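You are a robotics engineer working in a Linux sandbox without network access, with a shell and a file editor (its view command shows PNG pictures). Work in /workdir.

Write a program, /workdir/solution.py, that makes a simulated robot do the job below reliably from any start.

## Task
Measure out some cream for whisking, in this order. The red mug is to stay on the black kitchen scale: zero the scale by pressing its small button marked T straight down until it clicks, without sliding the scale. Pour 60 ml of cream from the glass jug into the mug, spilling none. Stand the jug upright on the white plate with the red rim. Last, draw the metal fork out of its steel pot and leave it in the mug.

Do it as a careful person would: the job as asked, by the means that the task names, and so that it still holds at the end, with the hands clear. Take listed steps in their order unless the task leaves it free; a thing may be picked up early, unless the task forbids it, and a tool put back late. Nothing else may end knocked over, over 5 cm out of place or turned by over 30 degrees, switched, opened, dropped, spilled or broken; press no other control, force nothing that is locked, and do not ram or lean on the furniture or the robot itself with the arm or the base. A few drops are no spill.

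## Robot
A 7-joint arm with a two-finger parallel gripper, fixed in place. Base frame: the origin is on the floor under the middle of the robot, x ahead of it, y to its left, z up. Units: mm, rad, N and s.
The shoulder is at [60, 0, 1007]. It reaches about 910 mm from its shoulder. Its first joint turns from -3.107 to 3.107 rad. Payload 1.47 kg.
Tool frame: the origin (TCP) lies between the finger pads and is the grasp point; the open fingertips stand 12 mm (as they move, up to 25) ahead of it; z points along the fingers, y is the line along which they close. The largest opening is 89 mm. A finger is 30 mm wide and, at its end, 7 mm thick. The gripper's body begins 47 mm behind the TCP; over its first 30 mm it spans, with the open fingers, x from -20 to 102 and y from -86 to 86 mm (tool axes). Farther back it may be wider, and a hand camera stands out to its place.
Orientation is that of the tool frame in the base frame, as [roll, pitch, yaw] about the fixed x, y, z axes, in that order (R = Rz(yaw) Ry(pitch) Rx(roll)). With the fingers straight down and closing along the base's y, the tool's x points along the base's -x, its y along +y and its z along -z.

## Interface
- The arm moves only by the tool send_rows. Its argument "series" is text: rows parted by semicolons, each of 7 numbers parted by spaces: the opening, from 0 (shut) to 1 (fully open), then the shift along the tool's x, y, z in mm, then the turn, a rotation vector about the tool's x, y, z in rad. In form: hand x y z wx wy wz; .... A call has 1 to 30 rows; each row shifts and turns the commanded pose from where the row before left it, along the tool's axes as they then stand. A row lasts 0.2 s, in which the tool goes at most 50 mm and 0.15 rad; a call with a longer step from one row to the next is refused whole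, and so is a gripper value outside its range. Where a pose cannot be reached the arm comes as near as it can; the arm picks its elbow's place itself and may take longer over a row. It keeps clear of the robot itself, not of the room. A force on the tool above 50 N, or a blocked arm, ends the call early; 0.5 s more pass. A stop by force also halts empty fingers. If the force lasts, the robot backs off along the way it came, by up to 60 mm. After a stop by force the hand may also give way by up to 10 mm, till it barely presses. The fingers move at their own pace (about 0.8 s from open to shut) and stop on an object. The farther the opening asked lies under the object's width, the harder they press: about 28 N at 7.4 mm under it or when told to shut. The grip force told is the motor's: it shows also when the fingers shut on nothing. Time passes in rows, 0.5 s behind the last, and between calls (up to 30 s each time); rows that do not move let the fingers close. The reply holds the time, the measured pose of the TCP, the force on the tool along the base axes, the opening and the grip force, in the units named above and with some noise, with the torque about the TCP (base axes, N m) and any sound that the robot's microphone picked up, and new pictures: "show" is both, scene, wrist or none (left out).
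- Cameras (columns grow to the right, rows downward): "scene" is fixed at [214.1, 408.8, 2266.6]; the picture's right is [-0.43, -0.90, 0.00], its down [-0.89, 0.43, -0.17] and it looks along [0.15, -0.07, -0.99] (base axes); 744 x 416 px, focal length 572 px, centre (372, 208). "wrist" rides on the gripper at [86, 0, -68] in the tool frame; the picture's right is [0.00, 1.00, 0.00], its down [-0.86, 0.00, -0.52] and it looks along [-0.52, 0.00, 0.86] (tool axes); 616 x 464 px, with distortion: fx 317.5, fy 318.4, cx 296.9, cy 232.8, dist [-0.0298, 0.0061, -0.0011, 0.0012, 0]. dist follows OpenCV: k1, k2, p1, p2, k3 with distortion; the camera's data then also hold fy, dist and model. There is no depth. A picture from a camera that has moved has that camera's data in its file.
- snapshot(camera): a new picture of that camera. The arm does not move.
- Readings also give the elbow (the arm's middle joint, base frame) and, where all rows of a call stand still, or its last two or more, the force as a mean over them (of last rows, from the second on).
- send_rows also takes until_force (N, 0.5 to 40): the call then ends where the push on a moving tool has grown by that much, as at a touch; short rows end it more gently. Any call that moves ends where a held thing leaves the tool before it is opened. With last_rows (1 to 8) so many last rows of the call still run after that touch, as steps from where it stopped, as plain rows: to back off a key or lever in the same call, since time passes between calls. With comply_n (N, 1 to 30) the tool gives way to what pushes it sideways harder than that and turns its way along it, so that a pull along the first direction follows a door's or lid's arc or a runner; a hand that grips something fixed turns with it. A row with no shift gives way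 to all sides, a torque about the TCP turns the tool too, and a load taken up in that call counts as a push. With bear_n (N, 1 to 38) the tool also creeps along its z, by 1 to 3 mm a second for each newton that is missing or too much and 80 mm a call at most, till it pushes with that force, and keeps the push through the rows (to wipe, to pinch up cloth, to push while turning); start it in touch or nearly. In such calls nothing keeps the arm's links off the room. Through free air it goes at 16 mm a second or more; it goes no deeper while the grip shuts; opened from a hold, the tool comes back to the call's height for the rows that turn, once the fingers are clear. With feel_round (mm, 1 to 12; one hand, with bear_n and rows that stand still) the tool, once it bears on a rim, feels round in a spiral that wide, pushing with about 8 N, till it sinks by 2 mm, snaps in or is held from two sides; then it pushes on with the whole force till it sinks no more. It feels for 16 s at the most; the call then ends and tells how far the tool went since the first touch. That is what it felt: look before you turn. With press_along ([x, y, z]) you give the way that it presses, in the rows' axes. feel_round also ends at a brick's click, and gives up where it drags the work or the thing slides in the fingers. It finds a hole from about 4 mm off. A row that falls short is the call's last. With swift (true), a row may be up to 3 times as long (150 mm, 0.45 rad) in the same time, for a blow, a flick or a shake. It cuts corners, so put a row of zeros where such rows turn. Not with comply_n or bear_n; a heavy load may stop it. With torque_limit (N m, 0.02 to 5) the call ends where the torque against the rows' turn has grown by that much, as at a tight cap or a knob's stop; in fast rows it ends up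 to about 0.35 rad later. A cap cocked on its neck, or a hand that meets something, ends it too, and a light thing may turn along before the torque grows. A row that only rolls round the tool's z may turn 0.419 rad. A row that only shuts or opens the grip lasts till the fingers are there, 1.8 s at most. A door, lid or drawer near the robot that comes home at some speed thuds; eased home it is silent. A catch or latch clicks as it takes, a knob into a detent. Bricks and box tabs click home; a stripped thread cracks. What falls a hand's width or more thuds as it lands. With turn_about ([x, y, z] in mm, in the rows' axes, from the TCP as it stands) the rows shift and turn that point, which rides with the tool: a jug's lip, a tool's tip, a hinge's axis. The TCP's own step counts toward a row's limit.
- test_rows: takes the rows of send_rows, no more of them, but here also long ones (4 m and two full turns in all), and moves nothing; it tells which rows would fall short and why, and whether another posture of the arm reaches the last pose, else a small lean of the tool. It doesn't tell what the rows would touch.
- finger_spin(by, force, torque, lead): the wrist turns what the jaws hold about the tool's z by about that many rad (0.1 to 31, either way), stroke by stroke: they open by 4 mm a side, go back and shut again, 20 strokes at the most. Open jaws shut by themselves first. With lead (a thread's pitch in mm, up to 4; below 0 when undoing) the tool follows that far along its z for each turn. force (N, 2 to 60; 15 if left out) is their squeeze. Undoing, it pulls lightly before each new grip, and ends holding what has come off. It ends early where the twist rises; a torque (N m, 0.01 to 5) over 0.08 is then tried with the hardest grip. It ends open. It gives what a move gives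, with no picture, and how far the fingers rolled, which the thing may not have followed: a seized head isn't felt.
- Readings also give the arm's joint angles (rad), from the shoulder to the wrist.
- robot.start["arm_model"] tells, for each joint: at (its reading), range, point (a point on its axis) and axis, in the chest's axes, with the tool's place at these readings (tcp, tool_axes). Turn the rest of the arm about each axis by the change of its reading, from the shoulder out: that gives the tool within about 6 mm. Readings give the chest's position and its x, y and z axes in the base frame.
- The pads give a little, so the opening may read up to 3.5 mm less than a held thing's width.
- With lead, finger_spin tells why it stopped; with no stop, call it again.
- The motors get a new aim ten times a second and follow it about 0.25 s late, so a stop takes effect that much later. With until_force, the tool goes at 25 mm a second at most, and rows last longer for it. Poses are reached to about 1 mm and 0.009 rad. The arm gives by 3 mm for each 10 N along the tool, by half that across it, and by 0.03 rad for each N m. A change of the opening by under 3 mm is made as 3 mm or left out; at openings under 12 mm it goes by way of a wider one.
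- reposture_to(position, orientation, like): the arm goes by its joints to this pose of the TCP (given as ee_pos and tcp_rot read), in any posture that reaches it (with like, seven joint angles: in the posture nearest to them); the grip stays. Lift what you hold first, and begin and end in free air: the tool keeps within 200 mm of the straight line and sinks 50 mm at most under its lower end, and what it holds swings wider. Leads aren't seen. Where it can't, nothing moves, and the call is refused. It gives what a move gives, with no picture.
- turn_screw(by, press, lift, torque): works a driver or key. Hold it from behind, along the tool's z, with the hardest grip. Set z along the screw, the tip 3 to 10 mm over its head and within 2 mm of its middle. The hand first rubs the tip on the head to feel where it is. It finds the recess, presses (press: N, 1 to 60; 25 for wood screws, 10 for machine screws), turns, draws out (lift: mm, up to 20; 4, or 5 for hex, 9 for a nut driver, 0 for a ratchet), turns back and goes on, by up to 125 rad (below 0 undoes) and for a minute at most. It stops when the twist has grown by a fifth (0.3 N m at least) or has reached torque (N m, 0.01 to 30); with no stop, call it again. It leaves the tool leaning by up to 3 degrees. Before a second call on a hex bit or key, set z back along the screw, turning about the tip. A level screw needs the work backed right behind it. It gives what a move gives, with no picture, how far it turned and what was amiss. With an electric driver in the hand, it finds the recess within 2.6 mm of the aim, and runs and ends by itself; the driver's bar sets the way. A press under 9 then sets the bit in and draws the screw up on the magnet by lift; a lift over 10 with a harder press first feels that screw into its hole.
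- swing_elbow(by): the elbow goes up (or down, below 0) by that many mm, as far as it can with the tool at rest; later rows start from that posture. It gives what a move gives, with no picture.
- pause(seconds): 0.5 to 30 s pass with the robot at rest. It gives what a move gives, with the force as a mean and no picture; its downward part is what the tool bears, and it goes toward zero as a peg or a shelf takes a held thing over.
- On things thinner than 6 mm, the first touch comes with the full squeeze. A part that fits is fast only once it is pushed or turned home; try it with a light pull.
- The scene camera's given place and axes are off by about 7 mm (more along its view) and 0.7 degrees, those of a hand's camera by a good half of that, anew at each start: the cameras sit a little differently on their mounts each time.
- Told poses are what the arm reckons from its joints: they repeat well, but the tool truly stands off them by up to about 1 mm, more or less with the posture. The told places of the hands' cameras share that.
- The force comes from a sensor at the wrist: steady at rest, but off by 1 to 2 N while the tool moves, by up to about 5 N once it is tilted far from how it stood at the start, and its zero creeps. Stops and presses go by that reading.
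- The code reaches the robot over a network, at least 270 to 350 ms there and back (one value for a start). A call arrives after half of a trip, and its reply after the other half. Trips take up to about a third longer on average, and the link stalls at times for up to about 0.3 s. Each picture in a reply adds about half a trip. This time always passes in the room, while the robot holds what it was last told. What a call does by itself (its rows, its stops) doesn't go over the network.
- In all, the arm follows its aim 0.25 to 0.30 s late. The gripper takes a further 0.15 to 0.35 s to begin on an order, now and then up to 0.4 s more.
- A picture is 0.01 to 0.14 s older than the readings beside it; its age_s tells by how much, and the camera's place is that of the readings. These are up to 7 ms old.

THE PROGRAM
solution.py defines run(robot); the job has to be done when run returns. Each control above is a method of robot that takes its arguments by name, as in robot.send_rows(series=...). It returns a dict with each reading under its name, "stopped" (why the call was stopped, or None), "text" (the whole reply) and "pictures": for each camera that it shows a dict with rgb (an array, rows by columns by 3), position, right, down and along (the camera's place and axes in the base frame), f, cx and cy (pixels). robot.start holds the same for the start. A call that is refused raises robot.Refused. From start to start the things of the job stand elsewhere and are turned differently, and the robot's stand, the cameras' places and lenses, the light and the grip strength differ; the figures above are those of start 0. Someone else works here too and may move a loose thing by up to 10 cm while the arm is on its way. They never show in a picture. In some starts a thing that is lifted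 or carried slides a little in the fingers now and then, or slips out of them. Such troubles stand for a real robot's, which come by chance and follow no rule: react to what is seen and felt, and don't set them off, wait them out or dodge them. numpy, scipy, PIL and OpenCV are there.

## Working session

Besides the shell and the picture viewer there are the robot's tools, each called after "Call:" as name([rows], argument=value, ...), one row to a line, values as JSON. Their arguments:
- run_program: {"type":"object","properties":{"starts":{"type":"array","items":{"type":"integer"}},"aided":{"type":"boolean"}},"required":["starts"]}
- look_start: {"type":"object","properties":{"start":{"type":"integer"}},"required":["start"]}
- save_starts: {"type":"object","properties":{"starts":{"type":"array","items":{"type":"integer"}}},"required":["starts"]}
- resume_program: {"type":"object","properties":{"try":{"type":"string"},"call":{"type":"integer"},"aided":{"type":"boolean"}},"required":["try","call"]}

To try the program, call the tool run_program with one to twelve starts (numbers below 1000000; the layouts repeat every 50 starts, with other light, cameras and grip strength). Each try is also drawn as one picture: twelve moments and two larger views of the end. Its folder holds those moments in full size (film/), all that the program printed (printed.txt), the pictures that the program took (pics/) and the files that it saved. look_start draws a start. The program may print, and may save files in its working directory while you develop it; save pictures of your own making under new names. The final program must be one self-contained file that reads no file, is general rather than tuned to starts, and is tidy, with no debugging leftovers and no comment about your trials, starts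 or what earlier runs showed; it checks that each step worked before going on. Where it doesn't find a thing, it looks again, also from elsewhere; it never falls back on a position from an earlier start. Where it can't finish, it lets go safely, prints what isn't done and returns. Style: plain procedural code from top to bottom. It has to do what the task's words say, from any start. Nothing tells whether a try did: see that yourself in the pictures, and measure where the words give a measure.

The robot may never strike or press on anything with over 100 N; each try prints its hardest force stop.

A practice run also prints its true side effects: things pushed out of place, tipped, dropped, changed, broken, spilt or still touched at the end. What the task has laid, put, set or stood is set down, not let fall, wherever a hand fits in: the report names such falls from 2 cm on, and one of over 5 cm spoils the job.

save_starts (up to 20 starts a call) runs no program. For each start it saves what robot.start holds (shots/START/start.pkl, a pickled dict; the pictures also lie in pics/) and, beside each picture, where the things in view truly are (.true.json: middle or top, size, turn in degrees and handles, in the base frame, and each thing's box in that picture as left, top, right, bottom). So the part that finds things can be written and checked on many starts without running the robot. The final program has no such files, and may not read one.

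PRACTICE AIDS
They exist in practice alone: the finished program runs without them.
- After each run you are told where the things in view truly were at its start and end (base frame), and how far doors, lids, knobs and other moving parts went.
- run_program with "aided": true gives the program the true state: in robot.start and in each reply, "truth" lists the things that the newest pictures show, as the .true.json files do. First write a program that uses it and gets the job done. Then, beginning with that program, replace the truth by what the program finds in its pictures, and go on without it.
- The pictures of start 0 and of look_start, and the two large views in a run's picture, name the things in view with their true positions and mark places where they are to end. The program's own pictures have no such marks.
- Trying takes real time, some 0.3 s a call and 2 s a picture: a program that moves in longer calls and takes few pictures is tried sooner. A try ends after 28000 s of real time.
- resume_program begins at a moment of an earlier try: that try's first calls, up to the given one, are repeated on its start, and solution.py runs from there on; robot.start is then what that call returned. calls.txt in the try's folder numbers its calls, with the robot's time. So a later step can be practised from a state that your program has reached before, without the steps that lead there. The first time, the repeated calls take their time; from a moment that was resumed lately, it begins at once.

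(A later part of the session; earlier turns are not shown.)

```bash
cd /workdir && wc -l sol.py && cat sol.py
```

```text
890 sol.py
"""Zero the scale, pour 60 ml of cream into the mug, stand the jug on the plate, put the fork in the mug.

Things are found by fitting their outlines to the edges in the hand camera's pictures, and the
cream is measured by reading the scale's display. Lengths are in mm, angles in rad.
A place is a pair (point on the counter, heading); a pose is a pair (point, axes).
"""
import cv2
import numpy as np
from scipy.spatial.transform import Rotation

DEG = np.pi / 180
UP = np.array([0.0, 0.0, 1.0])
OPEN = 89.0
SHOULDER = np.array([60.0, 0.0, 1007.0])

WANTED = 60.0                               # grams; cream weighs 1 g per ml
GRAMS_PER_DEGREE = 12.0                     # what one more degree of tilt lets out of the jug

# The scale's axes: x to the right along its display, y away from it, z up from the counter.
DISPLAY = np.array([0.0, -85.4, 18.3])
BUTTON = np.array([54.5, -86.0, 21.0])
MUG_TOP = 110.0
PLATE_WELL = 8.0

# The jug's axes: z up from the middle of its foot, x away from its handle.
JUG_RADIUS, JUG_TOP, JUG_FOOT = 46.0, 130.0, 39.0
HANDLE_CORNER = np.array([-76.5, 0.0, 100.0])   # pads that span this corner keep the jug from swinging
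GRASP_TILT = 55 * DEG
CARRY_TILT = 20 * DEG                       # leaning forward eases the jug's twist on the pads
POUR_HEADING = 32 * DEG                     # from the scale's x axis
POUR_ROLL = 30 * DEG                        # pouring a little over the side leaves the display in view

POT_TOP = 150.0
FORK_LENGTH = 195.0
FORK_LEAN = 28 * DEG
FORK_TIP = np.array([55.0, 0.0, 180.0])     # from the pot's foot, x the way that the fork leans

DIGIT_PITCH = 11.12
DIGITS = """
..++#+... ...+++... ..++#++.. ..++#+... ....+++.. .+++++++. ...++++.. ++++++++. ..+++++.. ..++#+...
.+#####.. ..####... .+#####+. .######+. ....###.. .######+. .+#####+. +#######. .######+. .######..
.##+.+#+. .##+##... +##+.+##. +##..+##. ...+###.. .##...... .##+.+##. .....+##. +##..+##. +##..+##.
+##...##. .+.+##... .++...##. .+...+##. ..+#+##.. .##...... .##...... .....##+. +##...##. +#+...##.
+##...##. ...+##... .....+##. .....+#+. ..##.##.. .##+##+.. +#+.++... ....+#+.. .##+.+#+. +#+...##.
+#+...##. ...+##... ....+##+. ...###+.. .+#..##.. +#######. +######+. ....##... ..####+.. +##..+##.
+#+...##. ...+##... ...+##+.. ...+###+. +#+..##.. .++..+##. +##+.+##. ...+#+... .##++##+. .#######.
+##...##. ...+##... ..+##+... .....+##. ##+++##+. ......##+ +##...##+ ...##.... +##...##. ..+++.##.
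.##...##. ...+##... .+##..... +++...##. ######### .+....##+ +##...##. ..+##.... +#+...##+ ......##.
.##+.+#+. ...+##... +##+..... +##..+##. .....##+. +##..+##. .##+.+##. ..+#+.... +##...##. .##..##+.
.+#####.. .#######+ +#######. .######+. .....##.. .######+. .+#####+. ..##+.... .######+. .+#####..
...+++... .+++++++. ++++++++. ..+++++.. .....++.. ..++++... ...++++.. ..+++.... ..++#++.. ..++++...
"""

now = {}        # the arm's latest readings, the hand camera's mount, and how the jug sits in the grip


class Trouble(Exception):
    """A step did not come out as it should."""


def require(condition, complaint):
    if not condition:
        raise Trouble(complaint)


# ---------------------------------------------------------------- geometry

def yaw(angle):
    return Rotation.from_rotvec(np.multiply.outer(angle, UP)).as_matrix()


def pitch(angle):
    return Rotation.from_rotvec(np.multiply.outer(angle, [0.0, 1.0, 0.0])).as_matrix()


def wrap(angle):
    return (angle + np.pi) % (2 * np.pi) - np.pi


def bearing(point, origin=SHOULDER):
    return np.arctan2(point[1] - origin[1], point[0] - origin[0])


def beside(place, offset):
    return place[0] + yaw(place[1]) @ offset


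def within(place, point):
    return (point - place[0]) @ yaw(place[1])


def hand(heading, tilt):
    """Tool axes with the fingers swung up from straight down by tilt, the camera in front."""
    return yaw(heading) @ pitch(-tilt) @ np.diag([1.0, -1.0, -1.0])


def chain(corners, pieces):
    """An outline through these corners, as short segments. Its brighter side is on the left."""
    corners = np.array(corners, float)
    points = np.linspace(corners[:-1], corners[1:], pieces + 1, axis=1)
    return np.stack([points[:, :-1], points[:, 1:]], 2).reshape(-1, 2, 3)


def ring(radius, height, pieces=48):
    return chain(yaw(np.linspace(0, 2 * np.pi, pieces + 1)) @ [radius / np.cos(np.pi / pieces), 0, height], 1)


def oblong(middle, x, y, pieces):
    return chain([[-x, -y, 0], [x, -y, 0], [x, y, 0], [-x, y, 0], [-x, -y, 0]], pieces) + middle


def put(outline, points, axes=None):
    """The outline at one pose or at many."""
    if axes is not None:
        outline = outline @ np.swapaxes(axes, -1, -2)[..., None, :, :]
    return outline + points[..., None, None, :]


def level(xy):
    return np.concatenate([xy[..., :2], 0 * xy[..., :1]], -1)


def grid(place, xs, ys, step):
    x, y = np.meshgrid(np.arange(*xs, step), np.arange(*ys, step))
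    return np.column_stack([x.ravel(), y.ravel(), 0 * x.ravel()]) @ yaw(place[1]).T + place[0]


def peaks(points, marks, count, apart):
    found = []
    for k in np.argsort(-marks):
        if len(found) < count and all(np.linalg.norm(points[k] - other) > apart for other in found):
            found.append(points[k])
    return found


# ---------------------------------------------------------------- pictures and outline fitting

def camera(picture, shift=(0, 0, 0)):
    axes = np.column_stack([picture["right"], picture["down"], picture["along"]])
    return {"rgb": np.float32(picture["rgb"]), "at": picture["position"] + axes @ shift, "axes": axes,
            "focal": np.array([picture["f"], picture.get("fy", picture["f"])]),
            "centre": np.array([picture["cx"], picture["cy"]]),
            "dist": np.zeros(5) if picture.get("dist") is None else np.array(picture["dist"])}


def project(pic, points):
    local = np.float32((points - pic["at"]) @ pic["axes"])
    depth = np.maximum(local[..., 2], 1)
    x, y = np.clip(local[..., 0] / depth, -2, 2), np.clip(local[..., 1] / depth, -2, 2)
    k1, k2, p1, p2, _ = np.float32(pic["dist"])
    r2 = x * x + y * y
    gain = 1 + r2 * (k1 + r2 * k2) + 2 * (p1 * y + p2 * x)
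    return np.stack([x * gain + p2 * r2, y * gain + p1 * r2], -1) * pic["focal"] + pic["centre"]


def probe(image, pixels):
    values = cv2.remap(image, np.float32(pixels).reshape(-1, pixels.shape[-2], 2), None, cv2.INTER_LINEAR)
    return values.reshape(pixels.shape[:-1] + image.shape[2:])


def smooth(image, pixels):
    return cv2.GaussianBlur(image, (0, 0), pixels)


def edges(channel, faint, blur=0.8, either_way=False):
    """The directions of a channel's edges; those under `faint` levels a pixel count for little."""
    channel = smooth(channel, 0.7)
    slope = (cv2.Sobel(channel, -1, 1, 0) + 1j * cv2.Sobel(channel, -1, 0, 1)) / 8
    power = 2 if either_way else 1
    slope = (slope / np.hypot(abs(slope), faint)) ** power
    return smooth(np.float32(np.dstack([slope.real, slope.imag])), blur), power


def support(pic, field, outline):
    """How well each segment of the outline lies on an edge, from -1 to 1."""
    directions, power = field
    ends = project(pic, outline)
    along = ends[..., 1, :] - ends[..., 0, :]
    normal = along[..., 1] - 1j * along[..., 0]
    normal = (normal / (abs(normal) + 1e-9)) ** power
    found = probe(directions, (ends[..., 0, :] + ends[..., 1, :]) / 2)
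    return found[..., 0] * normal.real + found[..., 1] * normal.imag


def search(mark, slack, first=1200, rounds=10):
    """The offsets, about within the slack, that get the best mark, and that mark."""
    chance = np.random.default_rng(0)
    tries = chance.uniform(-1, 1, (first, len(slack))) * slack
    tries[0] = 0
    marks = mark(tries)
    for _ in range(rounds):
        keep = np.argsort(-marks)[:20]
        best = tries[keep]
        more = best[chance.integers(0, 8, 150)] + chance.normal(size=(150, 20)) @ (best - best.mean(0)) / 6
        tries, marks = np.vstack([best, more]), np.concatenate([marks[keep], mark(more)])
    return tries[np.argmax(marks)], marks.max()


def slide(pic, field, outline, guess, slack):
    """Where on the counter, near the guess, the outline fits best, and how well."""
    shift, mark = search(lambda x: support(pic, field, put(outline, guess + level(x))).mean(-1), [slack, slack],
                         first=int(200 + slack ** 2))
    return guess + level(shift), mark


def redness(pic):
    red, green = pic["rgb"][..., 0], pic["rgb"][..., 1]
    return 200 * (red - green) / (red + green + 20)


def glass_edges(pic):
    return edges(pic["rgb"][..., 2], 2, either_way=True)


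# ---------------------------------------------------------------- the arm

def tool():
    return np.array(now["ee_pos"], float), Rotation.from_euler("xyz", now["tcp_rot"]).as_matrix()


def steer(robot, way, opening, mm=45, rad=0.13, rest=0, start=None, **options):
    """Send the tool through the poses of the way, in rows of at most mm and rad. True unless stopped."""
    point, axes = start or tool()
    rows = []
    for next_point, next_axes in way:
        shift, turn = next_point - point, Rotation.from_matrix(axes.T @ next_axes).as_rotvec()
        count = int(max(np.linalg.norm(shift) / mm, np.linalg.norm(turn) / rad)) + 1
        for k in range(count):
            rows.append([*shift @ axes @ Rotation.from_rotvec(turn * k / count).as_matrix() / count, *turn / count])
        point, axes = next_point, next_axes
    rows += [[0] * 6] * rest
    for k in range(0, len(rows), 30):
        series = "; ".join("%.3f %.2f %.2f %.2f %.5f %.5f %.5f" % (opening / OPEN, *row) for row in rows[k:k + 30])
        now["heard"] = None
        now.update(robot.send_rows(series=series, **options))
        if now["stopped"]:
            return False
    return True


def move(robot, way, opening, **options):
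    """Steer through free air, and make sure of arriving."""
    require(steer(robot, way, opening, **options), "the hand was stopped on its way")
    point, axes = tool()
    astray = Rotation.from_matrix(axes.T @ way[-1][1]).magnitude()
    require(np.linalg.norm(point - way[-1][0]) < 12 and astray < 0.08, "a pose is out of reach")


def fingers_to(robot, opening):
    steer(robot, [], opening, rest=4)
    return now["gripper_width"]


def in_reach(point, axes):
    return np.linalg.norm(point - 290 * axes[:, 2] - SHOULDER) < 690


def viewpoint(eye, heading, ahead=0.0):
    """The tool's pose that has the camera at the eye, looking down or by an angle ahead."""
    axes = hand(heading, 31 * DEG + ahead)
    return eye - axes @ now["camera_at"], axes


def straighten_arm(robot, pose):
    """Go to a pose near by with the elbow up and the wrist unwound, which leaves the joints most room."""
    try:
        now.update(robot.reposture_to(position=pose[0].tolist(),
                                      orientation=Rotation.from_matrix(pose[1]).as_euler("xyz").tolist(),
                                      like=[float(bearing(pose[0])), -0.55, 0, 1.95, 0, 1.1, 0]))
    except robot.Refused:
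        move(robot, [pose], now["gripper_width"])


def look(robot):
    """A picture from the hand camera, with the tool's pose at that moment."""
    picture = robot.snapshot(camera="wrist")["pictures"]["wrist"]
    pic = camera(picture, now["camera_shift"])
    axes = Rotation.from_matrix(pic["axes"] @ now["camera_axes"].T).as_matrix()
    pic["tool"] = picture["position"] - axes @ now["camera_at"], axes
    return pic


def look_from(robot, eye, heading, ahead=0.0):
    move(robot, [viewpoint(eye, heading, ahead)], OPEN)
    return look(robot)


def overview(robot, place, offset, ahead=0.0):
    """Rise clear of everything and look at the counter from this offset to the place."""
    pose = viewpoint(beside(place, offset), place[1] + 90 * DEG, ahead)
    point, axes = tool()
    clear = min(pose[0][2], place[0][2] + 280)
    if point[2] < clear - 10:
        steer(robot, [(np.array([point[0], point[1], clear]), axes)], now["gripper_width"])
    straighten_arm(robot, pose)
    if now["gripper_width"] < OPEN - 3:
        fingers_to(robot, OPEN)
    return look(robot)


def calibrate_camera(robot):
    """The open fingers' outline shows how far the camera sits off its given place."""
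    pic = look(robot)
    y = now["gripper_width"] / 2
    finger = np.vstack([chain([[15, y + 3, 11.7], [15, y + 6, 11.7]], 2),
                        chain([[-10, y, 11.2], [10, y, 11.2]], 6),
                        chain([[-14.2, y, -12], [-14.2, y, 6]], 6),
                        chain([[15, y + 7.6, 10], [15, y + 7.6, 0]], 4),
                        chain([[15, y + 8.8, -7], [15, y + 8.8, -22]], 6)])
    both = put(np.vstack([finger, finger[:, ::-1] * [1, -1, 1]]), *pic["tool"])
    field = edges(pic["rgb"][..., 1], 12)
    shift, mark = search(lambda x: support(pic, field, put(both, -x @ pic["axes"].T)).mean(-1), [8, 8, 13], 6000, 14)
    require(mark > 0.35, "the fingers do not show clearly enough to place the camera")
    now["camera_shift"] = now["camera_shift"] + shift


# ---------------------------------------------------------------- the scale and the mug

def display_outline():
    return oblong(DISPLAY, 30.3, 12.3, 6)


def fit_scale(pic, guess, slack):
    """Fit display and body; slack holds mm sideways, the share of the distance, and the turn."""
    field = edges(pic["rgb"][..., 1], 20)
    outline = np.vstack([display_outline(), oblong([0, 0, 17], 85, 110, 6)[:, ::-1]])
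    display = beside(guess, DISPLAY)

    def poses(x):
        axes = yaw(guess[1] + x[..., 3])
        return display + level(x) + (display - pic["at"]) * x[..., 2:3] - axes @ DISPLAY, axes

    x, mark = search(lambda x: support(pic, field, put(outline, *poses(x))).mean(-1), [slack[0], *slack], rounds=14)
    return (poses(x)[0], guess[1] + x[3]), mark


def spot_scale(pic):
    """The scale's place, found by its display, a light oblong on black, or None."""
    green = smooth(pic["rgb"][..., 1], 0.6)
    guesses = []
    for threshold in (110, 80, 140, 55):
        for contour in cv2.findContours(np.uint8(green > threshold), cv2.RETR_LIST, cv2.CHAIN_APPROX_SIMPLE)[0]:
            if cv2.contourArea(contour) < 80:
                continue
            flat = cv2.undistortPoints(np.float32((contour - pic["centre"]) / pic["focal"]), np.eye(3), pic["dist"])
            rays = np.insert(flat[:, 0], 2, 1, axis=1) @ pic["axes"].T
            if rays[:, 2].max() > -0.2:
                continue
            cast = np.float32(1000 * rays[:, :2] / -rays[:, 2:])
            middle, (length, width), angle = cv2.minAreaRect(cast)
            if length < width:
                length, width, angle = width, length, angle + 90
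            if not 1.8 * width < length < 3.3 * width or cv2.contourArea(cast) < 0.6 * length * width:
                continue
            display = pic["at"] + np.array([*middle, -1000]) * 60 / length
            for heading in (angle * DEG, angle * DEG + np.pi):
                guess = display - yaw(heading) @ DISPLAY, heading
< truncated lines 360-562 >
...pic), rim_outline(), jug[0], 8)
    require(mark > 0.25 and np.linalg.norm(foot - jug[0]) < 7, "the jug has moved")
    move(robot, [way[0]], 30, mm=10, until_force=6)
    require(2 < fingers_to(robot, 0) < 12, "the fingers missed the jug's rim")
    move(robot, way[1:], 0, mm=12)
    fingers_to(robot, 30)
    point, axes = tool()
    move(robot, [(point + 50 * UP, axes)], 30, mm=25)
    return reached


def holding(foot, axes, back=0.0):
    """The tool's pose that gives the jug this pose, as it now sits in the grip."""
    frame = axes @ pitch(-now["slip"][3])
    tool_axes = frame @ hand(0, GRASP_TILT)
    return foot + axes @ HANDLE_CORNER - frame @ now["slip"][:3] - back * tool_axes[:, 2], tool_axes


def carrying(place, tilt, height):
    """The tool's pose with the jug over the place, tipped about the front edge of its foot."""
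    axes = yaw(place[1]) @ pitch(tilt)
    return holding(beside(place, [JUG_FOOT, 0, height]) - axes @ [JUG_FOOT, 0, 0], axes)


def track_jug(pic, slack=1.0):
    """See by its rim how the jug sits in the grip. True if it has slid since the last look."""
    require(now["gripper_width"] > 6, "the jug has left the grip")
    frame = pic["tool"][1] @ hand(0, GRASP_TILT).T
    field, rim = glass_edges(pic), rim_outline()

    def mark(change):
        slip = now["slip"] + change
        axes = frame @ pitch(slip[:, 3])
        foot = pic["tool"][0] + slip[:, :3] @ frame.T - axes @ HANDLE_CORNER
        return support(pic, field, put(rim, foot, axes)).mean(-1) - 0.0004 * (change[:, :3] ** 2).sum(-1)

    change, fit = search(mark, np.array([4, 1.5, 4, 10 * DEG]) * slack, first=int(1500 * slack ** 2), rounds=8)
    if fit < 0.35 and slack < 2:
        return track_jug(pic, slack * 3)
    require(fit > 0.25, "the jug's rim is not to be seen in the grip")
    slid = np.linalg.norm(change[:3]) > 2.5 or abs(change[3]) > 1.2 * DEG
    if slid:
        now["slip"] = now["slip"] + change
    return slid


def face_handle(robot, jug, back, height):
    """Look at the jug from behind its handle and measure its place anew."""
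    now["slip"] = np.zeros(4)
    move(robot, [holding(jug[0] + height * UP, yaw(jug[1]), back)], 40, mm=30)
    pic = look(robot)
    foot, mark = slide(pic, glass_edges(pic), rim_outline(), jug[0], 20)
    heading, handle_mark = fit_handle([pic], foot, jug[1] + np.arange(-25, 26) * DEG)
    require(mark > 0.33 and handle_mark > 0.2, "the jug is not where it should be")
    return foot, heading


def lift_jug(robot, jug):
    """Take the jug by its handle and lift it a little; gives the place that it was taken from."""
    jug = face_handle(robot, jug, 60, 35)
    jug = face_handle(robot, jug, 38, 0)
    move(robot, [carrying(jug, 0, 0)], 40, mm=10, until_force=6)
    require(8 < fingers_to(robot, 0) < 16, "the fingers missed the jug's handle")
    track_jug(look(robot))
    now["jug_from"] = jug
    move(robot, [carrying(jug, CARRY_TILT / 2, 3), carrying(jug, CARRY_TILT, 30)], 0, mm=12, rad=0.06)
    track_jug(look(robot))
    return jug


def take_jug(robot, scale):
    """Find the jug, bring its handle round to the hand if need be, and lift it."""
    jug = find_jug(robot, scale)
    for _ in range(3):
        x, y, _ = within(scale, jug[0])
        goal = beside(scale, [np.clip(x, -205, 205), -35 if abs(x) > 135 else y, 0]), \
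            scale[1] + POUR_HEADING + POUR_ROLL
        if abs(wrap(goal[1] - jug[1])) < 25 * DEG and -55 < within(goal, jug[0])[0] and y > -90:
            break
        jug = turn_jug(robot, jug, goal)
        top = overview(robot, (jug[0], scale[1]), [0, 0, 340])
        foot, mark = slide(top, glass_edges(top), rim_outline(), jug[0], 25)
        require(mark > 0.42, "the jug did not follow the hand")
        jug = foot, fit_handle([top], foot, jug[1] + np.arange(-25, 26) * DEG)[0]
    return lift_jug(robot, jug)


def carry_over(robot, place):
    """Carry the jug to above a place, higher than the mug."""
    point, axes = tool()
    over = carrying((beside(place, [-30, 0, 0]), place[1]), CARRY_TILT, MUG_TOP + 28)
    move(robot, [(np.array([point[0], point[1], max(point[2], over[0][2])]), axes), over], 0, mm=20, rad=0.06)


def set_jug_down(robot, place):
    """Lower the jug upright till it is borne, let go and draw the hand back."""
    move(robot, [carrying((beside(place, [-20, 0, 0]), place[1]), CARRY_TILT, 35)], 0, mm=18, rad=0.06)
    for height in (22, 12):
        track_jug(look(robot))
        move(robot, [carrying(place, 6 * DEG if height > 15 else 0, height)], 0, mm=12, rad=0.06)
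    if track_jug(look(robot)):
        move(robot, [carrying(place, 0, 12)], 0, mm=8, rad=0.04)
    require(not steer(robot, [carrying(place, 0, -12)], 0, mm=2, until_force=4), "the jug met no ground")
    fingers_to(robot, 40)
    now["jug_from"] = None
    point, axes = tool()
    move(robot, [(point - 45 * axes[:, 2], axes)], 40, mm=15)


def pouring(scale, mug, tilt, before=15.0):
    """The tool's pose with the jug's lip that far before the mug's middle and its wall clear of the mug's rim."""
    heading = scale[1] + POUR_HEADING
    height = 10 + np.clip(41 - before, 0, None) * np.tan(92.6 * DEG - max(tilt, 32 * DEG)) + 0.5 * (before - 15)
    tipped = yaw(heading) @ pitch(tilt)
    lip = beside((mug, heading), [-before, 0, MUG_TOP + height])
    return holding(lip - tipped @ [JUG_RADIUS, 0, JUG_TOP], tipped @ yaw(POUR_ROLL))


def weigh(robot, scale):
    for _ in range(3):
        pic = look(robot)
        grams = read_display(pic, scale)
        if grams is not None:
            return grams, pic
    raise Trouble("the display cannot be read")


def dose(robot, scale, mug, tilt, grams):
    """Tilt on in ever finer steps till the display is about to show what is wanted; gives the last tilt."""
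    begun, gain, aim = grams, 0, pouring(scale, mug, tilt)
    while grams + 0.8 * gain < WANTED - 0.3:
        missing = WANTED - grams - 2.5 * gain
        if grams == begun and missing > 40:
            step = 1.5
        else:
            step = np.clip(0.3 * missing / GRAMS_PER_DEGREE, 0.12 if gain < 2 else 0, 0.6)
        tilt += step * DEG
        require(tilt < 95 * DEG, "the jug is empty")
        start, aim = aim, pouring(scale, mug, tilt)
        move(robot, [aim], 0, mm=10, rad=0.03, start=start)
        shown, pic = weigh(robot, scale)
        require(-3 < shown - grams < 45, "the display jumps")
        gain, grams = max(shown - grams, 0), shown
        if grams + 0.8 * gain < WANTED - 0.3:
            track_jug(pic, 0.4)
    return tilt


def pour_cream(robot, scale, mug):
    """Pour from the lifted jug till the display shows what is wanted; gives the grams."""
    def stand_by():
        return pouring(scale, mug, CARRY_TILT, 80)

    move(robot, [stand_by()], 0, mm=20, rad=0.06)
    grams, pic = weigh(robot, scale)
    track_jug(pic)
    if grams >= WANTED - 2:
        return grams
    tilt = 38 * DEG
    move(robot, [pouring(scale, mug, 30 * DEG, 35), pouring(scale, mug, tilt)], 0, mm=10, rad=0.05)
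    try:
        for _ in range(4):
            tilt = dose(robot, scale, mug, tilt, grams)
            move(robot, [pouring(scale, mug, tilt - 9 * DEG)], 0, mm=15, rad=0.08, rest=4)
            grams, pic = weigh(robot, scale)
            track_jug(pic)
            if grams >= WANTED - 2:
                break
            tilt -= 1 * DEG
            move(robot, [pouring(scale, mug, tilt)], 0, mm=8, rad=0.02)
    finally:
        steer(robot, [pouring(scale, mug, 40 * DEG), pouring(scale, mug, 30 * DEG, 35), stand_by()], 0, mm=14, rad=0.07)
    return weigh(robot, scale)[0]


def stand_jug_on_plate(robot, scale, plate):
    """Carry the jug to the plate, following it if it has moved, and see that the jug stands in its middle."""
    for _ in range(3):
        place = plate + PLATE_WELL * UP, bearing(plate, beside(scale, [0, -140, 0]))
        track_jug(look(robot))
        carry_over(robot, (beside(place, [-50, 0, 0]), place[1]))
        pic = look(robot)
        track_jug(pic)
        seen = find_plate(pic, plate, 130)
        require(seen is not None, "the plate is not to be seen past the jug")
        moved, plate = np.linalg.norm(seen - plate) > 15, seen
        if not moved:
            break
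    place = plate + PLATE_WELL * UP, place[1]
    carry_over(robot, place)
    set_jug_down(robot, place)
    jug = face_handle(robot, place, 60, 35)
    plate = find_plate(look(robot), plate, 130)
    require(plate is not None and np.linalg.norm(level(jug[0] - plate)) < 25, "the jug is not in the plate's middle")


# ---------------------------------------------------------------- the fork

def fork_axes(lean_heading):
    """z runs up the fork to its tines, y across them."""
    return yaw(lean_heading) @ pitch(FORK_LEAN)


def tines_outline():
    return np.vstack([chain([[0, y + edge, -16], [0, y + edge, 0]], 3)
                      for y in (-10.2, -3.4, 3.4, 10.2) for edge in (-0.8, 0.8)])


def pot_edges(pic):
    return edges(-np.sqrt(pic["rgb"][..., 1]), 0.6, 1.2)


def fit_fork(pic, pot, headings):
    """The way that the fork leans out of the pot, and how well its tines show there."""
    field = edges(pic["rgb"][..., 1], 6, either_way=True)
    marks = support(pic, field, put(tines_outline(), pot + yaw(headings) @ FORK_TIP, fork_axes(headings))).mean(-1)
    return headings[np.argmax(marks)], marks.max()


def find_fork(robot, scale):
    """The fork's pot, known by the size of its dark mouth, and the way that the tines lean out of it."""
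    away = scale[1] + 90 * DEG
    mouth = ring(43, POT_TOP, 32)
    for offset in ([-40, 20, 480], [-160, 0, 480], [100, 0, 480]):
        pic = overview(robot, scale, offset, 18 * DEG)
        points = grid(scale, (-340, 340), (0, 380), 3.0)
        marks = support(pic, pot_edges(pic), put(mouth, points)).mean(-1)
        pot, mark = slide(pic, pot_edges(pic), mouth, points[np.argmax(marks)], 5)
        if mark < 0.5:
            continue
        for shift in ([0, -25, 350], [-30, -50, 350]):
            pic = look_from(robot, beside((pot, scale[1]), shift), away)
            pot, mark = slide(pic, pot_edges(pic), mouth, pot, 20)
            heading, tines_mark = fit_fork(pic, pot, np.arange(-180, 180, 0.5) * DEG)
            if mark > 0.5 and tines_mark > 0.25:
                return pot, heading
    raise Trouble("the fork is not to be seen in its pot")


def fork_grip(tip, lean_heading, lean, back):
    """The tool's pose in line with a leaning fork, the camera away from the robot."""
    facing = np.cos(lean_heading - bearing(tip)) < 0
    axes = hand(lean_heading + np.pi, lean) if facing else hand(lean_heading, -lean)
    return tip - back * axes[:, 2], axes


def draw_fork(robot, scale):
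    """Take the fork by its head and draw it out of the pot; gives the way that it leans."""
    pot, heading = find_fork(robot, scale)
    move(robot, [fork_grip(beside((pot, heading), FORK_TIP), heading, FORK_LEAN, 55)], 44, mm=30)
    pic = look(robot)
    pot, mark = slide(pic, pot_edges(pic), ring(43, POT_TOP, 32), pot, 10)
    heading, tines_mark = fit_fork(pic, pot, heading + np.arange(-15, 15, 0.5) * DEG)
    require(mark > 0.5 and tines_mark > 0.2, "the fork has moved")
    tip = beside((pot, heading), FORK_TIP)
    move(robot, [fork_grip(tip, heading, FORK_LEAN, 28)], 44, mm=15)
    move(robot, [fork_grip(tip, heading, FORK_LEAN, 0)], 44, mm=8, until_force=4)
    require(3 < fingers_to(robot, 0) < 30, "the fingers missed the fork")
    move(robot, [fork_grip(tip - 5 * yaw(heading)[:, 0], heading, FORK_LEAN, 30),
                 fork_grip(tip + 125 * UP, heading, FORK_LEAN, 60)], 0, mm=12)
    require(now["gripper_width"] > 3, "the fork has left the grip")
    return heading


def put_fork_in_mug(robot, scale, mug, heading):
    """Slide the fork in, leaning much as it will rest, till its end meets the mug's floor; then let go."""
    lean = 32 * DEG
    tip = beside((mug, heading), [-24, 0, 28]) + yaw(heading) @ pitch(lean) @ [0, 0, FORK_LENGTH]
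    point, axes = tool()
    above, inclined = fork_grip(tip, heading, lean, 130)
    move(robot, [(np.array([above[0], above[1], point[2]]), inclined), (above, inclined)], 0, mm=22)
    require(now["gripper_width"] > 3, "the fork has left the grip")
    move(robot, [fork_grip(tip, heading, lean, 28)], 0, mm=14)
    steer(robot, [fork_grip(tip, heading, lean, -20)], 0, mm=2, until_force=2)
    fingers_to(robot, 45)
    point, axes = tool()
    move(robot, [(point - 80 * axes[:, 2], axes)], 45, mm=15)


# ---------------------------------------------------------------- the job

def let_go_safely(robot):
    """Put the jug back if it is still in the hand, open the fingers and draw back."""
    if now["jug_from"] and now["gripper_width"] > 6:
        carry_over(robot, now["jug_from"])
        set_jug_down(robot, now["jug_from"])
    now["jug_from"] = None
    opening = max(fingers_to(robot, max(now["gripper_width"], 40)), 40)
    point, axes = tool()
    steer(robot, [(point - 50 * axes[:, 2], axes)], opening, mm=15)


def run(robot):
    now.update(robot.start, camera_shift=np.zeros(3), slip=np.zeros(4), jug_from=None)
    point, axes = tool()
    wrist = camera(robot.start["pictures"]["wrist"])
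    now.update(camera_at=(wrist["at"] - point) @ axes, camera_axes=axes.T @ wrist["axes"])

    to_do = ["zero the scale", "pour the cream", "stand the jug on the plate", "put the fork in the mug"]
    scale = None
    for _ in range(7):
        try:
            scale = scale or find_scale(robot)
            if "zero the scale" in to_do:
                scale = zero_scale(robot, scale)
                to_do.remove("zero the scale")
            if "stand the jug on the plate" in to_do:
                plate = survey_plate(robot, scale)
                scale, mug, _ = survey_scale(robot, scale)
                take_jug(robot, scale)
                if "pour the cream" in to_do:
                    grams = pour_cream(robot, scale, mug)
                    require(grams >= WANTED - 3, "only %d g were poured" % grams)
                    print("Poured %d g of cream." % grams)
                    to_do.remove("pour the cream")
                stand_jug_on_plate(robot, scale, plate)
                to_do.remove("stand the jug on the plate")
            scale, mug, _ = survey_scale(robot, scale)
            before = weigh(robot, scale)[0]
            put_fork_in_mug(robot, scale, mug, draw_fork(robot, scale))
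            overview(robot, scale, [-40, -90, 400])
            require(weigh(robot, scale)[0] > before + 15, "the scale does not bear the fork")
            print("All done.")
            return
        except (Trouble, robot.Refused) as trouble:
            print("While trying to %s: %s." % (to_do[0], trouble))
            try:
                let_go_safely(robot)
            except (Trouble, robot.Refused) as more:
                print("While letting go: %s." % more)
    print("Not done: %s." % ", ".join(to_do))
```

```bash
cd /workdir && cat h.py t1.py dev.py mont.py
```

```text
import importlib,sys,glob,pickle,time,json,os
import numpy as np,cv2
from scipy.spatial.transform import Rotation
import dev
from mont import mont
from sol import *
import sol
mounts=pickle.load(open('tmp/mounts.pkl','rb'))
RUNS=sorted(glob.glob('runs/013_*'))+['runs/012_start28']
def runinfo(d):
    L=dev.runlog(d); T={t['name']:t for t in L[0]['truth']}; o,K=dev.kframe(T); o=-K@np.round(K.T@-o,-1); o[2]=870
    return L,T,(o,np.radians(T['kitchen scale']['yaw']))
def getpic(l,d):
    pic=camera(dev.loadpic(l['file']),mounts[d][:3]); pic['tool']=np.array(l['ee_pos']),Rotation.from_euler('xyz',l['tcp_rot']).as_matrix(); return pic
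last={}
_search=sol.search
def spy(*a,**k):
    r=_search(*a,**k); last.setdefault('m',[]).append(round(float(r[1]),2)); return r
sol.search=spy
def marks():
    return last.pop('m',[])
from h import *
for i in range(40):
    s=dev.load(i); T=dev.truth(i); o,K=dev.kframe(T); o[2]=870; a=np.radians(T['kitchen scale']['yaw']); print(i,end=' ')
    for k,p in s['pictures'].items():
        t0=time.time(); r=spot_scale(camera(p)); m=sorted(marks())[::-1]
        print(k[0],None if r is None else ((r[0]-o).round().astype(int).tolist(),round(wrap(r[1]-a)/DEG)),m[:3],len(m),end=' | ')
    print()
import json,pickle,numpy as np,cv2,os
def load(i): return pickle.load(open(f'/workdir/shots/{i}/start.pkl','rb'))
def truth(i):
    T={}
    for c in ('scene','wrist'):
        for t in json.load(open(f'/workdir/shots/{i}/pics/000_{c}.true.json'))['things']: T[t['name']]=t
    return T
def kframe(T):
    s=T['kitchen scale']; a=np.radians(s['yaw'])
    R=np.array([[np.cos(a),-np.sin(a),0],[np.sin(a),np.cos(a),0],[0,0,1]])
    return np.array([s['centre'][0],s['centre'][1],0.]),R
def project(pic,P):
    P=np.asarray(P,float)-pic['position']
    z=P@np.array(pic['along']); z=np.where(z>1,z,1e-3)
    x=P@np.array(pic['right'])/z; y=P@np.array(pic['down'])/z
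    if pic.get('dist') is not None:
        k1,k2,p1,p2,k3=pic['dist']; x=np.clip(x,-3,3);y=np.clip(y,-3,3); r2=x*x+y*y; g=1+r2*(k1+r2*(k2+r2*k3))
        x,y=x*g+2*p1*x*y+p2*(r2+2*x*x),y*g+p1*(r2+2*y*y)+2*p2*x*y
    return np.stack([pic['f']*x+pic['cx'],pic.get('fy',pic['f'])*y+pic['cy']],-1)
def rect(pic,o,eu,ev,ur,vr,step):
    u=np.arange(ur[0],ur[1],step); v=np.arange(vr[1],vr[0],-step)
    P=o+u[None,:,None]*eu+v[:,None,None]*ev
    q=project(pic,P).astype(np.float32)
    return cv2.remap(np.ascontiguousarray(pic['rgb'][...,::-1]),q[...,0],q[...,1],cv2.INTER_CUBIC)
def loadpic(path):
    p=json.load(open(path[:-4]+'.json'))
    for k in ('position','right','down','along'): p[k]=np.array(p[k])
    p['rgb']=cv2.imread(path)[...,::-1].copy(); return p
import glob
def runlog(d):
    L=json.load(open(d+'/log.json')); F=sorted(glob.glob(d+'/pics/*_wrist.png'))[1:]
    assert len(L)==len(F),(d,len(L),len(F))
    for l,f in zip(L,F): l['file']=f
    return L
import sys, cv2, numpy as np
def mont(files, cols, out, scale=1.0, labels=None):
    ims=[cv2.imread(f) if isinstance(f,str) else f for f in files]
    ims=[cv2.resize(i,None,fx=scale,fy=scale,interpolation=cv2.INTER_AREA if scale<1 else cv2.INTER_CUBIC) for i in ims]
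    h=max(i.shape[0] for i in ims); w=max(i.shape[1] for i in ims)
    rows=(len(ims)+cols-1)//cols
    M=np.zeros((rows*h,cols*w,3),np.uint8)
    for k,i in enumerate(ims):
        r,c=divmod(k,cols); M[r*h:r*h+i.shape[0],c*w:c*w+i.shape[1]]=i
        if labels: cv2.putText(M,str(labels[k]),(c*w+4,r*h+18),0,0.6,(0,255,0),2)
    cv2.imwrite(out,M)
if __name__=='__main__':
    mont(sys.argv[4:],int(sys.argv[2]),sys.argv[1],float(sys.argv[3]),[f.split('/')[-1][:12] for f in sys.argv[4:]])
```

```bash
cd /workdir && sed -n 358,565p sol.py
```

```text
                body = project(pic, put(oblong([0, 0, 18], 72, 80, 5), guess[0], yaw(heading))[:, 0])
                known = any(np.linalg.norm(level(guess[0] - other[0])) < 40 for other in guesses)
                if 0 < np.median(probe(green, body)) < threshold and not known:
                    guesses.append(guess)
    fits = [fit_scale(pic, guess, [3, 0.08, 4 * DEG]) for guess in guesses[:12]]
    scale, mark = max(fits, key=lambda fit: fit[1], default=(None, 0))
    return scale if mark > 0.25 else None


def read_display(pic, scale):
    """The grams that the display shows, or None if no clear number is seen there."""
    green = np.ascontiguousarray(pic["rgb"][..., 1])
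    axes = yaw(scale[1])
    at, mark = slide(pic, edges(green, 30), display_outline() @ axes.T, scale[0], 10)
    if mark < 0.2:
        return None
    rows = [line.split() for line in DIGITS.strip().splitlines()]
    glyphs = [np.float32([["#+.".index(dot) for dot in row[digit]] for row in rows]) for digit in range(10)]
    glyphs = [smooth(cv2.resize(glyph, None, fx=3, fy=3), 1.0) for glyph in glyphs]
    x, y = np.meshgrid(np.arange(-16, 17), np.arange(20.5, -21, -1))
    cell = np.dstack([x, y, 0 * x]) * DIGIT_PITCH / 27 + DISPLAY + [0, 2.1, 0]
    for count in (3, 2, 1):
        number = ""
        for k in range(count):
            middle = (k - (count - 1) / 2 - 0.8) * DIGIT_PITCH
            patch = probe(green, project(pic, (cell + [middle, 0, 0]) @ axes.T + at))
            marks = [cv2.matchTemplate(patch, glyph, cv2.TM_CCOEFF_NORMED).max() for glyph in glyphs]
            if max(marks) > 0.75:
                number += str(np.argmax(marks))
        if len(number) == count:
            return int(number)
    return None


def find_scale(robot):
    """Find the scale roughly, in the first pictures or by looking round, and calibrate the camera over it."""
    scale = None
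    for picture in robot.start["pictures"].values():
        scale = scale or spot_scale(camera(picture))
    point, axes = tool()
    heading = bearing(scale[0] if scale else point)
    lookout = SHOULDER + yaw(heading) @ [380, 0, 270]
    steer(robot, [(lookout, axes)], OPEN)
    for pan in (0, -45, 45, -90, 90):
        if scale is None:
            straighten_arm(robot, (lookout, hand(heading + pan * DEG, 40 * DEG)))
            scale = spot_scale(look(robot))
    require(scale, "the scale is not to be seen")
    for sideways in (0, 40, -40):
        overview(robot, scale, [sideways, -20, 500], 6 * DEG)
        try:
            calibrate_camera(robot)
            return scale
        except Trouble:
            continue
    raise Trouble("the hand camera could not be calibrated")


def survey_scale(robot, scale):
    """Measure the scale and the mug from close by, wherever they stand now; the hand ends over the display."""
    for offset in ([0, -20, 500], [-100, -60, 480], [100, -60, 480]):
        rough = spot_scale(overview(robot, scale, offset, 6 * DEG))
        if rough is None:
            continue
        pic = look_from(robot, beside(rough, [0, -40, 360]), rough[1] + 90 * DEG)
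        scale, mark = fit_scale(pic, rough, [6, 0.04, 2 * DEG])
        mug, mug_mark = slide(pic, edges(-redness(pic), 6, 1.2), ring(37, MUG_TOP), scale[0], 60)
        if mark > 0.4 and mug_mark > 0.5:
            return scale, mug, pic
    raise Trouble("the scale with the mug on it is not to be seen")


def find_button(pic, scale):
    """The top of the button that is marked T, or None."""
    letter = chain([[-1, 2.6, 0], [-1, -4.7, 0], [1, -4.7, 0], [1, 2.6, 0], [4, 2.6, 0], [4, 4.7, 0],
                    [-4, 4.7, 0], [-4, 2.6, 0], [-1, 2.6, 0]], 2)
    button, mark = slide(pic, edges(pic["rgb"][..., 1], 10), letter @ yaw(scale[1]).T, beside(scale, BUTTON), 12)
    return button if mark > 0.2 else None


def zero_scale(robot, scale):
    """Press the T button with the shut fingertips till it clicks, and see that the display shows 0."""
    scale, mug, pic = survey_scale(robot, scale)
    button = find_button(pic, scale)
    require(button is not None, "the T button is not to be seen")
    down = hand(scale[1], 0)
    move(robot, [(button + 150 * UP, hand(scale[1] + 45 * DEG, 10 * DEG)), (button + 120 * UP, down)], 0)
    move(robot, [(button + 60 * UP, down)], 0, mm=25)
    button = find_button(look(robot), scale)
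    require(button is not None, "the T button has moved")
    move(robot, [(button + 33 * UP, down)], 0, mm=15, rest=1)
    steer(robot, [(button + 14 * UP, down)], 0, mm=1.5, until_force=5)
    clicked = "click" in str(now["heard"])
    move(robot, [(button + 190 * UP, down)], 0)
    pic = look_from(robot, beside(scale, [0, -60, 320]), scale[1] + 90 * DEG)
    require(clicked, "the T button did not click")
    require(read_display(pic, scale) == 0, "the display does not show 0")
    return scale


# ---------------------------------------------------------------- the plate

def find_plate(pic, guess, slack):
    """The middle of the red-rimmed white plate within the slack of the guess, or None."""
    red = smooth(redness(pic), 1.0)
    spokes = ring(1, 0, 32)[:, 0]

    def mark(points):
        inside, *band = [probe(red, project(pic, points[:, None] + spokes * radius + 24 * UP))
                         for radius in (80, 90, 92.5, 95)]
        return (np.clip(np.max(band, 0) - inside, 0, 25) / 25 * np.clip(2 - abs(inside) / 12, 0, 1)).mean(-1)

    points = grid((guess, 0), (-slack, slack), (-slack, slack), 5.0)
    best = points[np.argmax(mark(points))]
    field = edges(-red, 3, 2.5)
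    plate, fit = slide(pic, field, ring(90, 24), best, 8)
    return plate if fit > 0.15 else None


def survey_plate(robot, scale):
    for offset in ([100, -60, 500], [0, -100, 520], [-100, -60, 500]):
        plate = find_plate(overview(robot, scale, offset), beside(scale, [2 * offset[0], 0, 0]), 260)
        if plate is not None:
            return plate
    raise Trouble("the plate is not to be seen")


# ---------------------------------------------------------------- the jug

def rim_outline():
    return np.vstack([ring(JUG_RADIUS - 1.3, JUG_TOP), ring(JUG_RADIUS + 1.3, JUG_TOP)])


def spot_jug(pic, scale):
    """The likeliest spots for the jug: a pale round patch of cream under a ring of glass."""
    red, blue = smooth(pic["rgb"][..., 0], 1.2), smooth(pic["rgb"][..., 2], 1.2)
    pale = np.minimum(2 * blue - red, blue)
    points = grid(scale, (-340, 340), (-220, 220), 4.0)
    cream = np.vstack([ring(26, 60, 8), ring(12, 60, 4), ring(20, 30, 4)])
    inner = np.sort(probe(pale, project(pic, points[:, None] + cream[:, 0])))[:, 2]
    outer = np.sort(probe(pale, project(pic, points[:, None] + ring(68, 40, 16)[:, 0])))[:, 10]
    contrast = (inner - outer) / np.percentile(blue, 90)
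    keep = np.argsort(-contrast)[:1500]
    points, field = points[keep], edges(pale, 3, 1.5)
    surface = np.max([np.sort(support(pic, field, put(ring(39, height, 24), points)))[:, :16].mean(-1)
                      for height in (45, 55, 65, 75)], 0)
    rim = support(pic, glass_edges(pic), put(ring(JUG_RADIUS, JUG_TOP, 32), points)).mean(-1)
    return peaks(points, 3 * np.minimum(contrast[keep], 0.2) + surface + rim, 2, 60)


def fit_handle(pics, foot, headings):
    """The heading at which the handle's two outlines show best in these pictures, and how well."""
    spine = chain([[-50, 0, 115.5], [-57, 0, 116], [-66, 0, 113], [-74, 0, 104], [-79, 0, 87], [-77, 0, 68],
                   [-72, 0, 54], [-63, 0, 43]], 3)
    spine = put(spine, foot, yaw(headings))
    marks = 0
    for pic in pics:
        side = np.cross(spine[..., 1, :] - spine[..., 0, :], spine[..., 0, :] - pic["at"])[..., None, :]
        side *= 5.5 / np.linalg.norm(side, axis=-1, keepdims=True)
        marks = marks + support(pic, glass_edges(pic), np.concatenate([spine + side, spine - side], 1)).mean(-1)
    return headings[np.argmax(marks)], marks.max() / len(pics)


def find_jug(robot, scale):
    """The jug's place: its rim is measured from straight above, its handle from three sides."""
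    away = scale[1] + 90 * DEG
    for offset in ([-180, -50, 500], [0, -90, 520], [-120, 40, 480], [120, -50, 500]):
        for spot in spot_jug(overview(robot, scale, offset), scale):
            top = look_from(robot, spot + 340 * UP, away)
            foot, mark = slide(top, glass_edges(top), rim_outline(), spot, 40)
            white = probe(top["rgb"][..., 1].copy(), project(top, foot + ring(15, 60, 8)[:, 0]))
            if mark < 0.42 or np.median(white) < np.median(top["rgb"][..., 1]) * 0.8:
                continue
            inward = yaw(bearing(scale[0], foot))[:, 0]
            pics = [top, look_from(robot, foot - 80 * yaw(scale[1])[:, 0] + 340 * UP, away),
                    look_from(robot, foot + 100 * inward + 340 * UP, away)]
            heading, mark = fit_handle(pics, foot, np.arange(-180, 180) * DEG)
            if mark > 0.16:
                return foot, heading
    raise Trouble("the jug is not to be seen")


def plan_turn(jug, goal):
    """Tool poses that pinch the rim away from the handle and take the jug as near to the goal as the arm can."""
    for tilt in np.arange(0, 35, 5) * DEG:
        for turn in wrap(goal[1] - jug[1]) * np.array([1, 0.5, 0.25]):
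            for heading in bearing(jug[0]) - turn / 2 + np.array([0, 20, -20, 40, -40, 60, -60]) * DEG:
                for side in (1, -1):
                    way = [(jug[0] + (goal[0] - jug[0]) * k + yaw(heading + turn * k) @ [0, side * 45.5, JUG_TOP + 5],
                            hand(heading + turn * k, tilt)) for k in np.linspace(0, 1, int(abs(turn) / 0.1) + 4)]
                    off_handle = np.cos(heading + side * 90 * DEG - jug[1]) > -0.5
                    if off_handle and all(in_reach(point + 45 * UP, axes) for point, axes in way):
                        return way, (goal[0], jug[1] + turn)
    raise Trouble("the jug is out of reach")


def turn_jug(robot, jug, goal):
    """Turn and draw the jug on the counter by its rim; gives its new place."""
    way, reached = plan_turn(jug, goal)
    point, axes = way[0]
    move(robot, [(point + 85 * UP, axes), (point + 45 * UP, axes)], 30)
    pic = look(robot)
    foot, mark = slide(pic, glass_edges(pic), rim_outline(), jug[0], 8)
    require(mark > 0.25 and np.linalg.norm(foot - jug[0]) < 7, "the jug has moved")
    move(robot, [way[0]], 30, mm=10, until_force=6)
    require(2 < fingers_to(robot, 0) < 12, "the fingers missed the jug's rim")
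    move(robot, way[1:], 0, mm=12)
    fingers_to(robot, 30)
```

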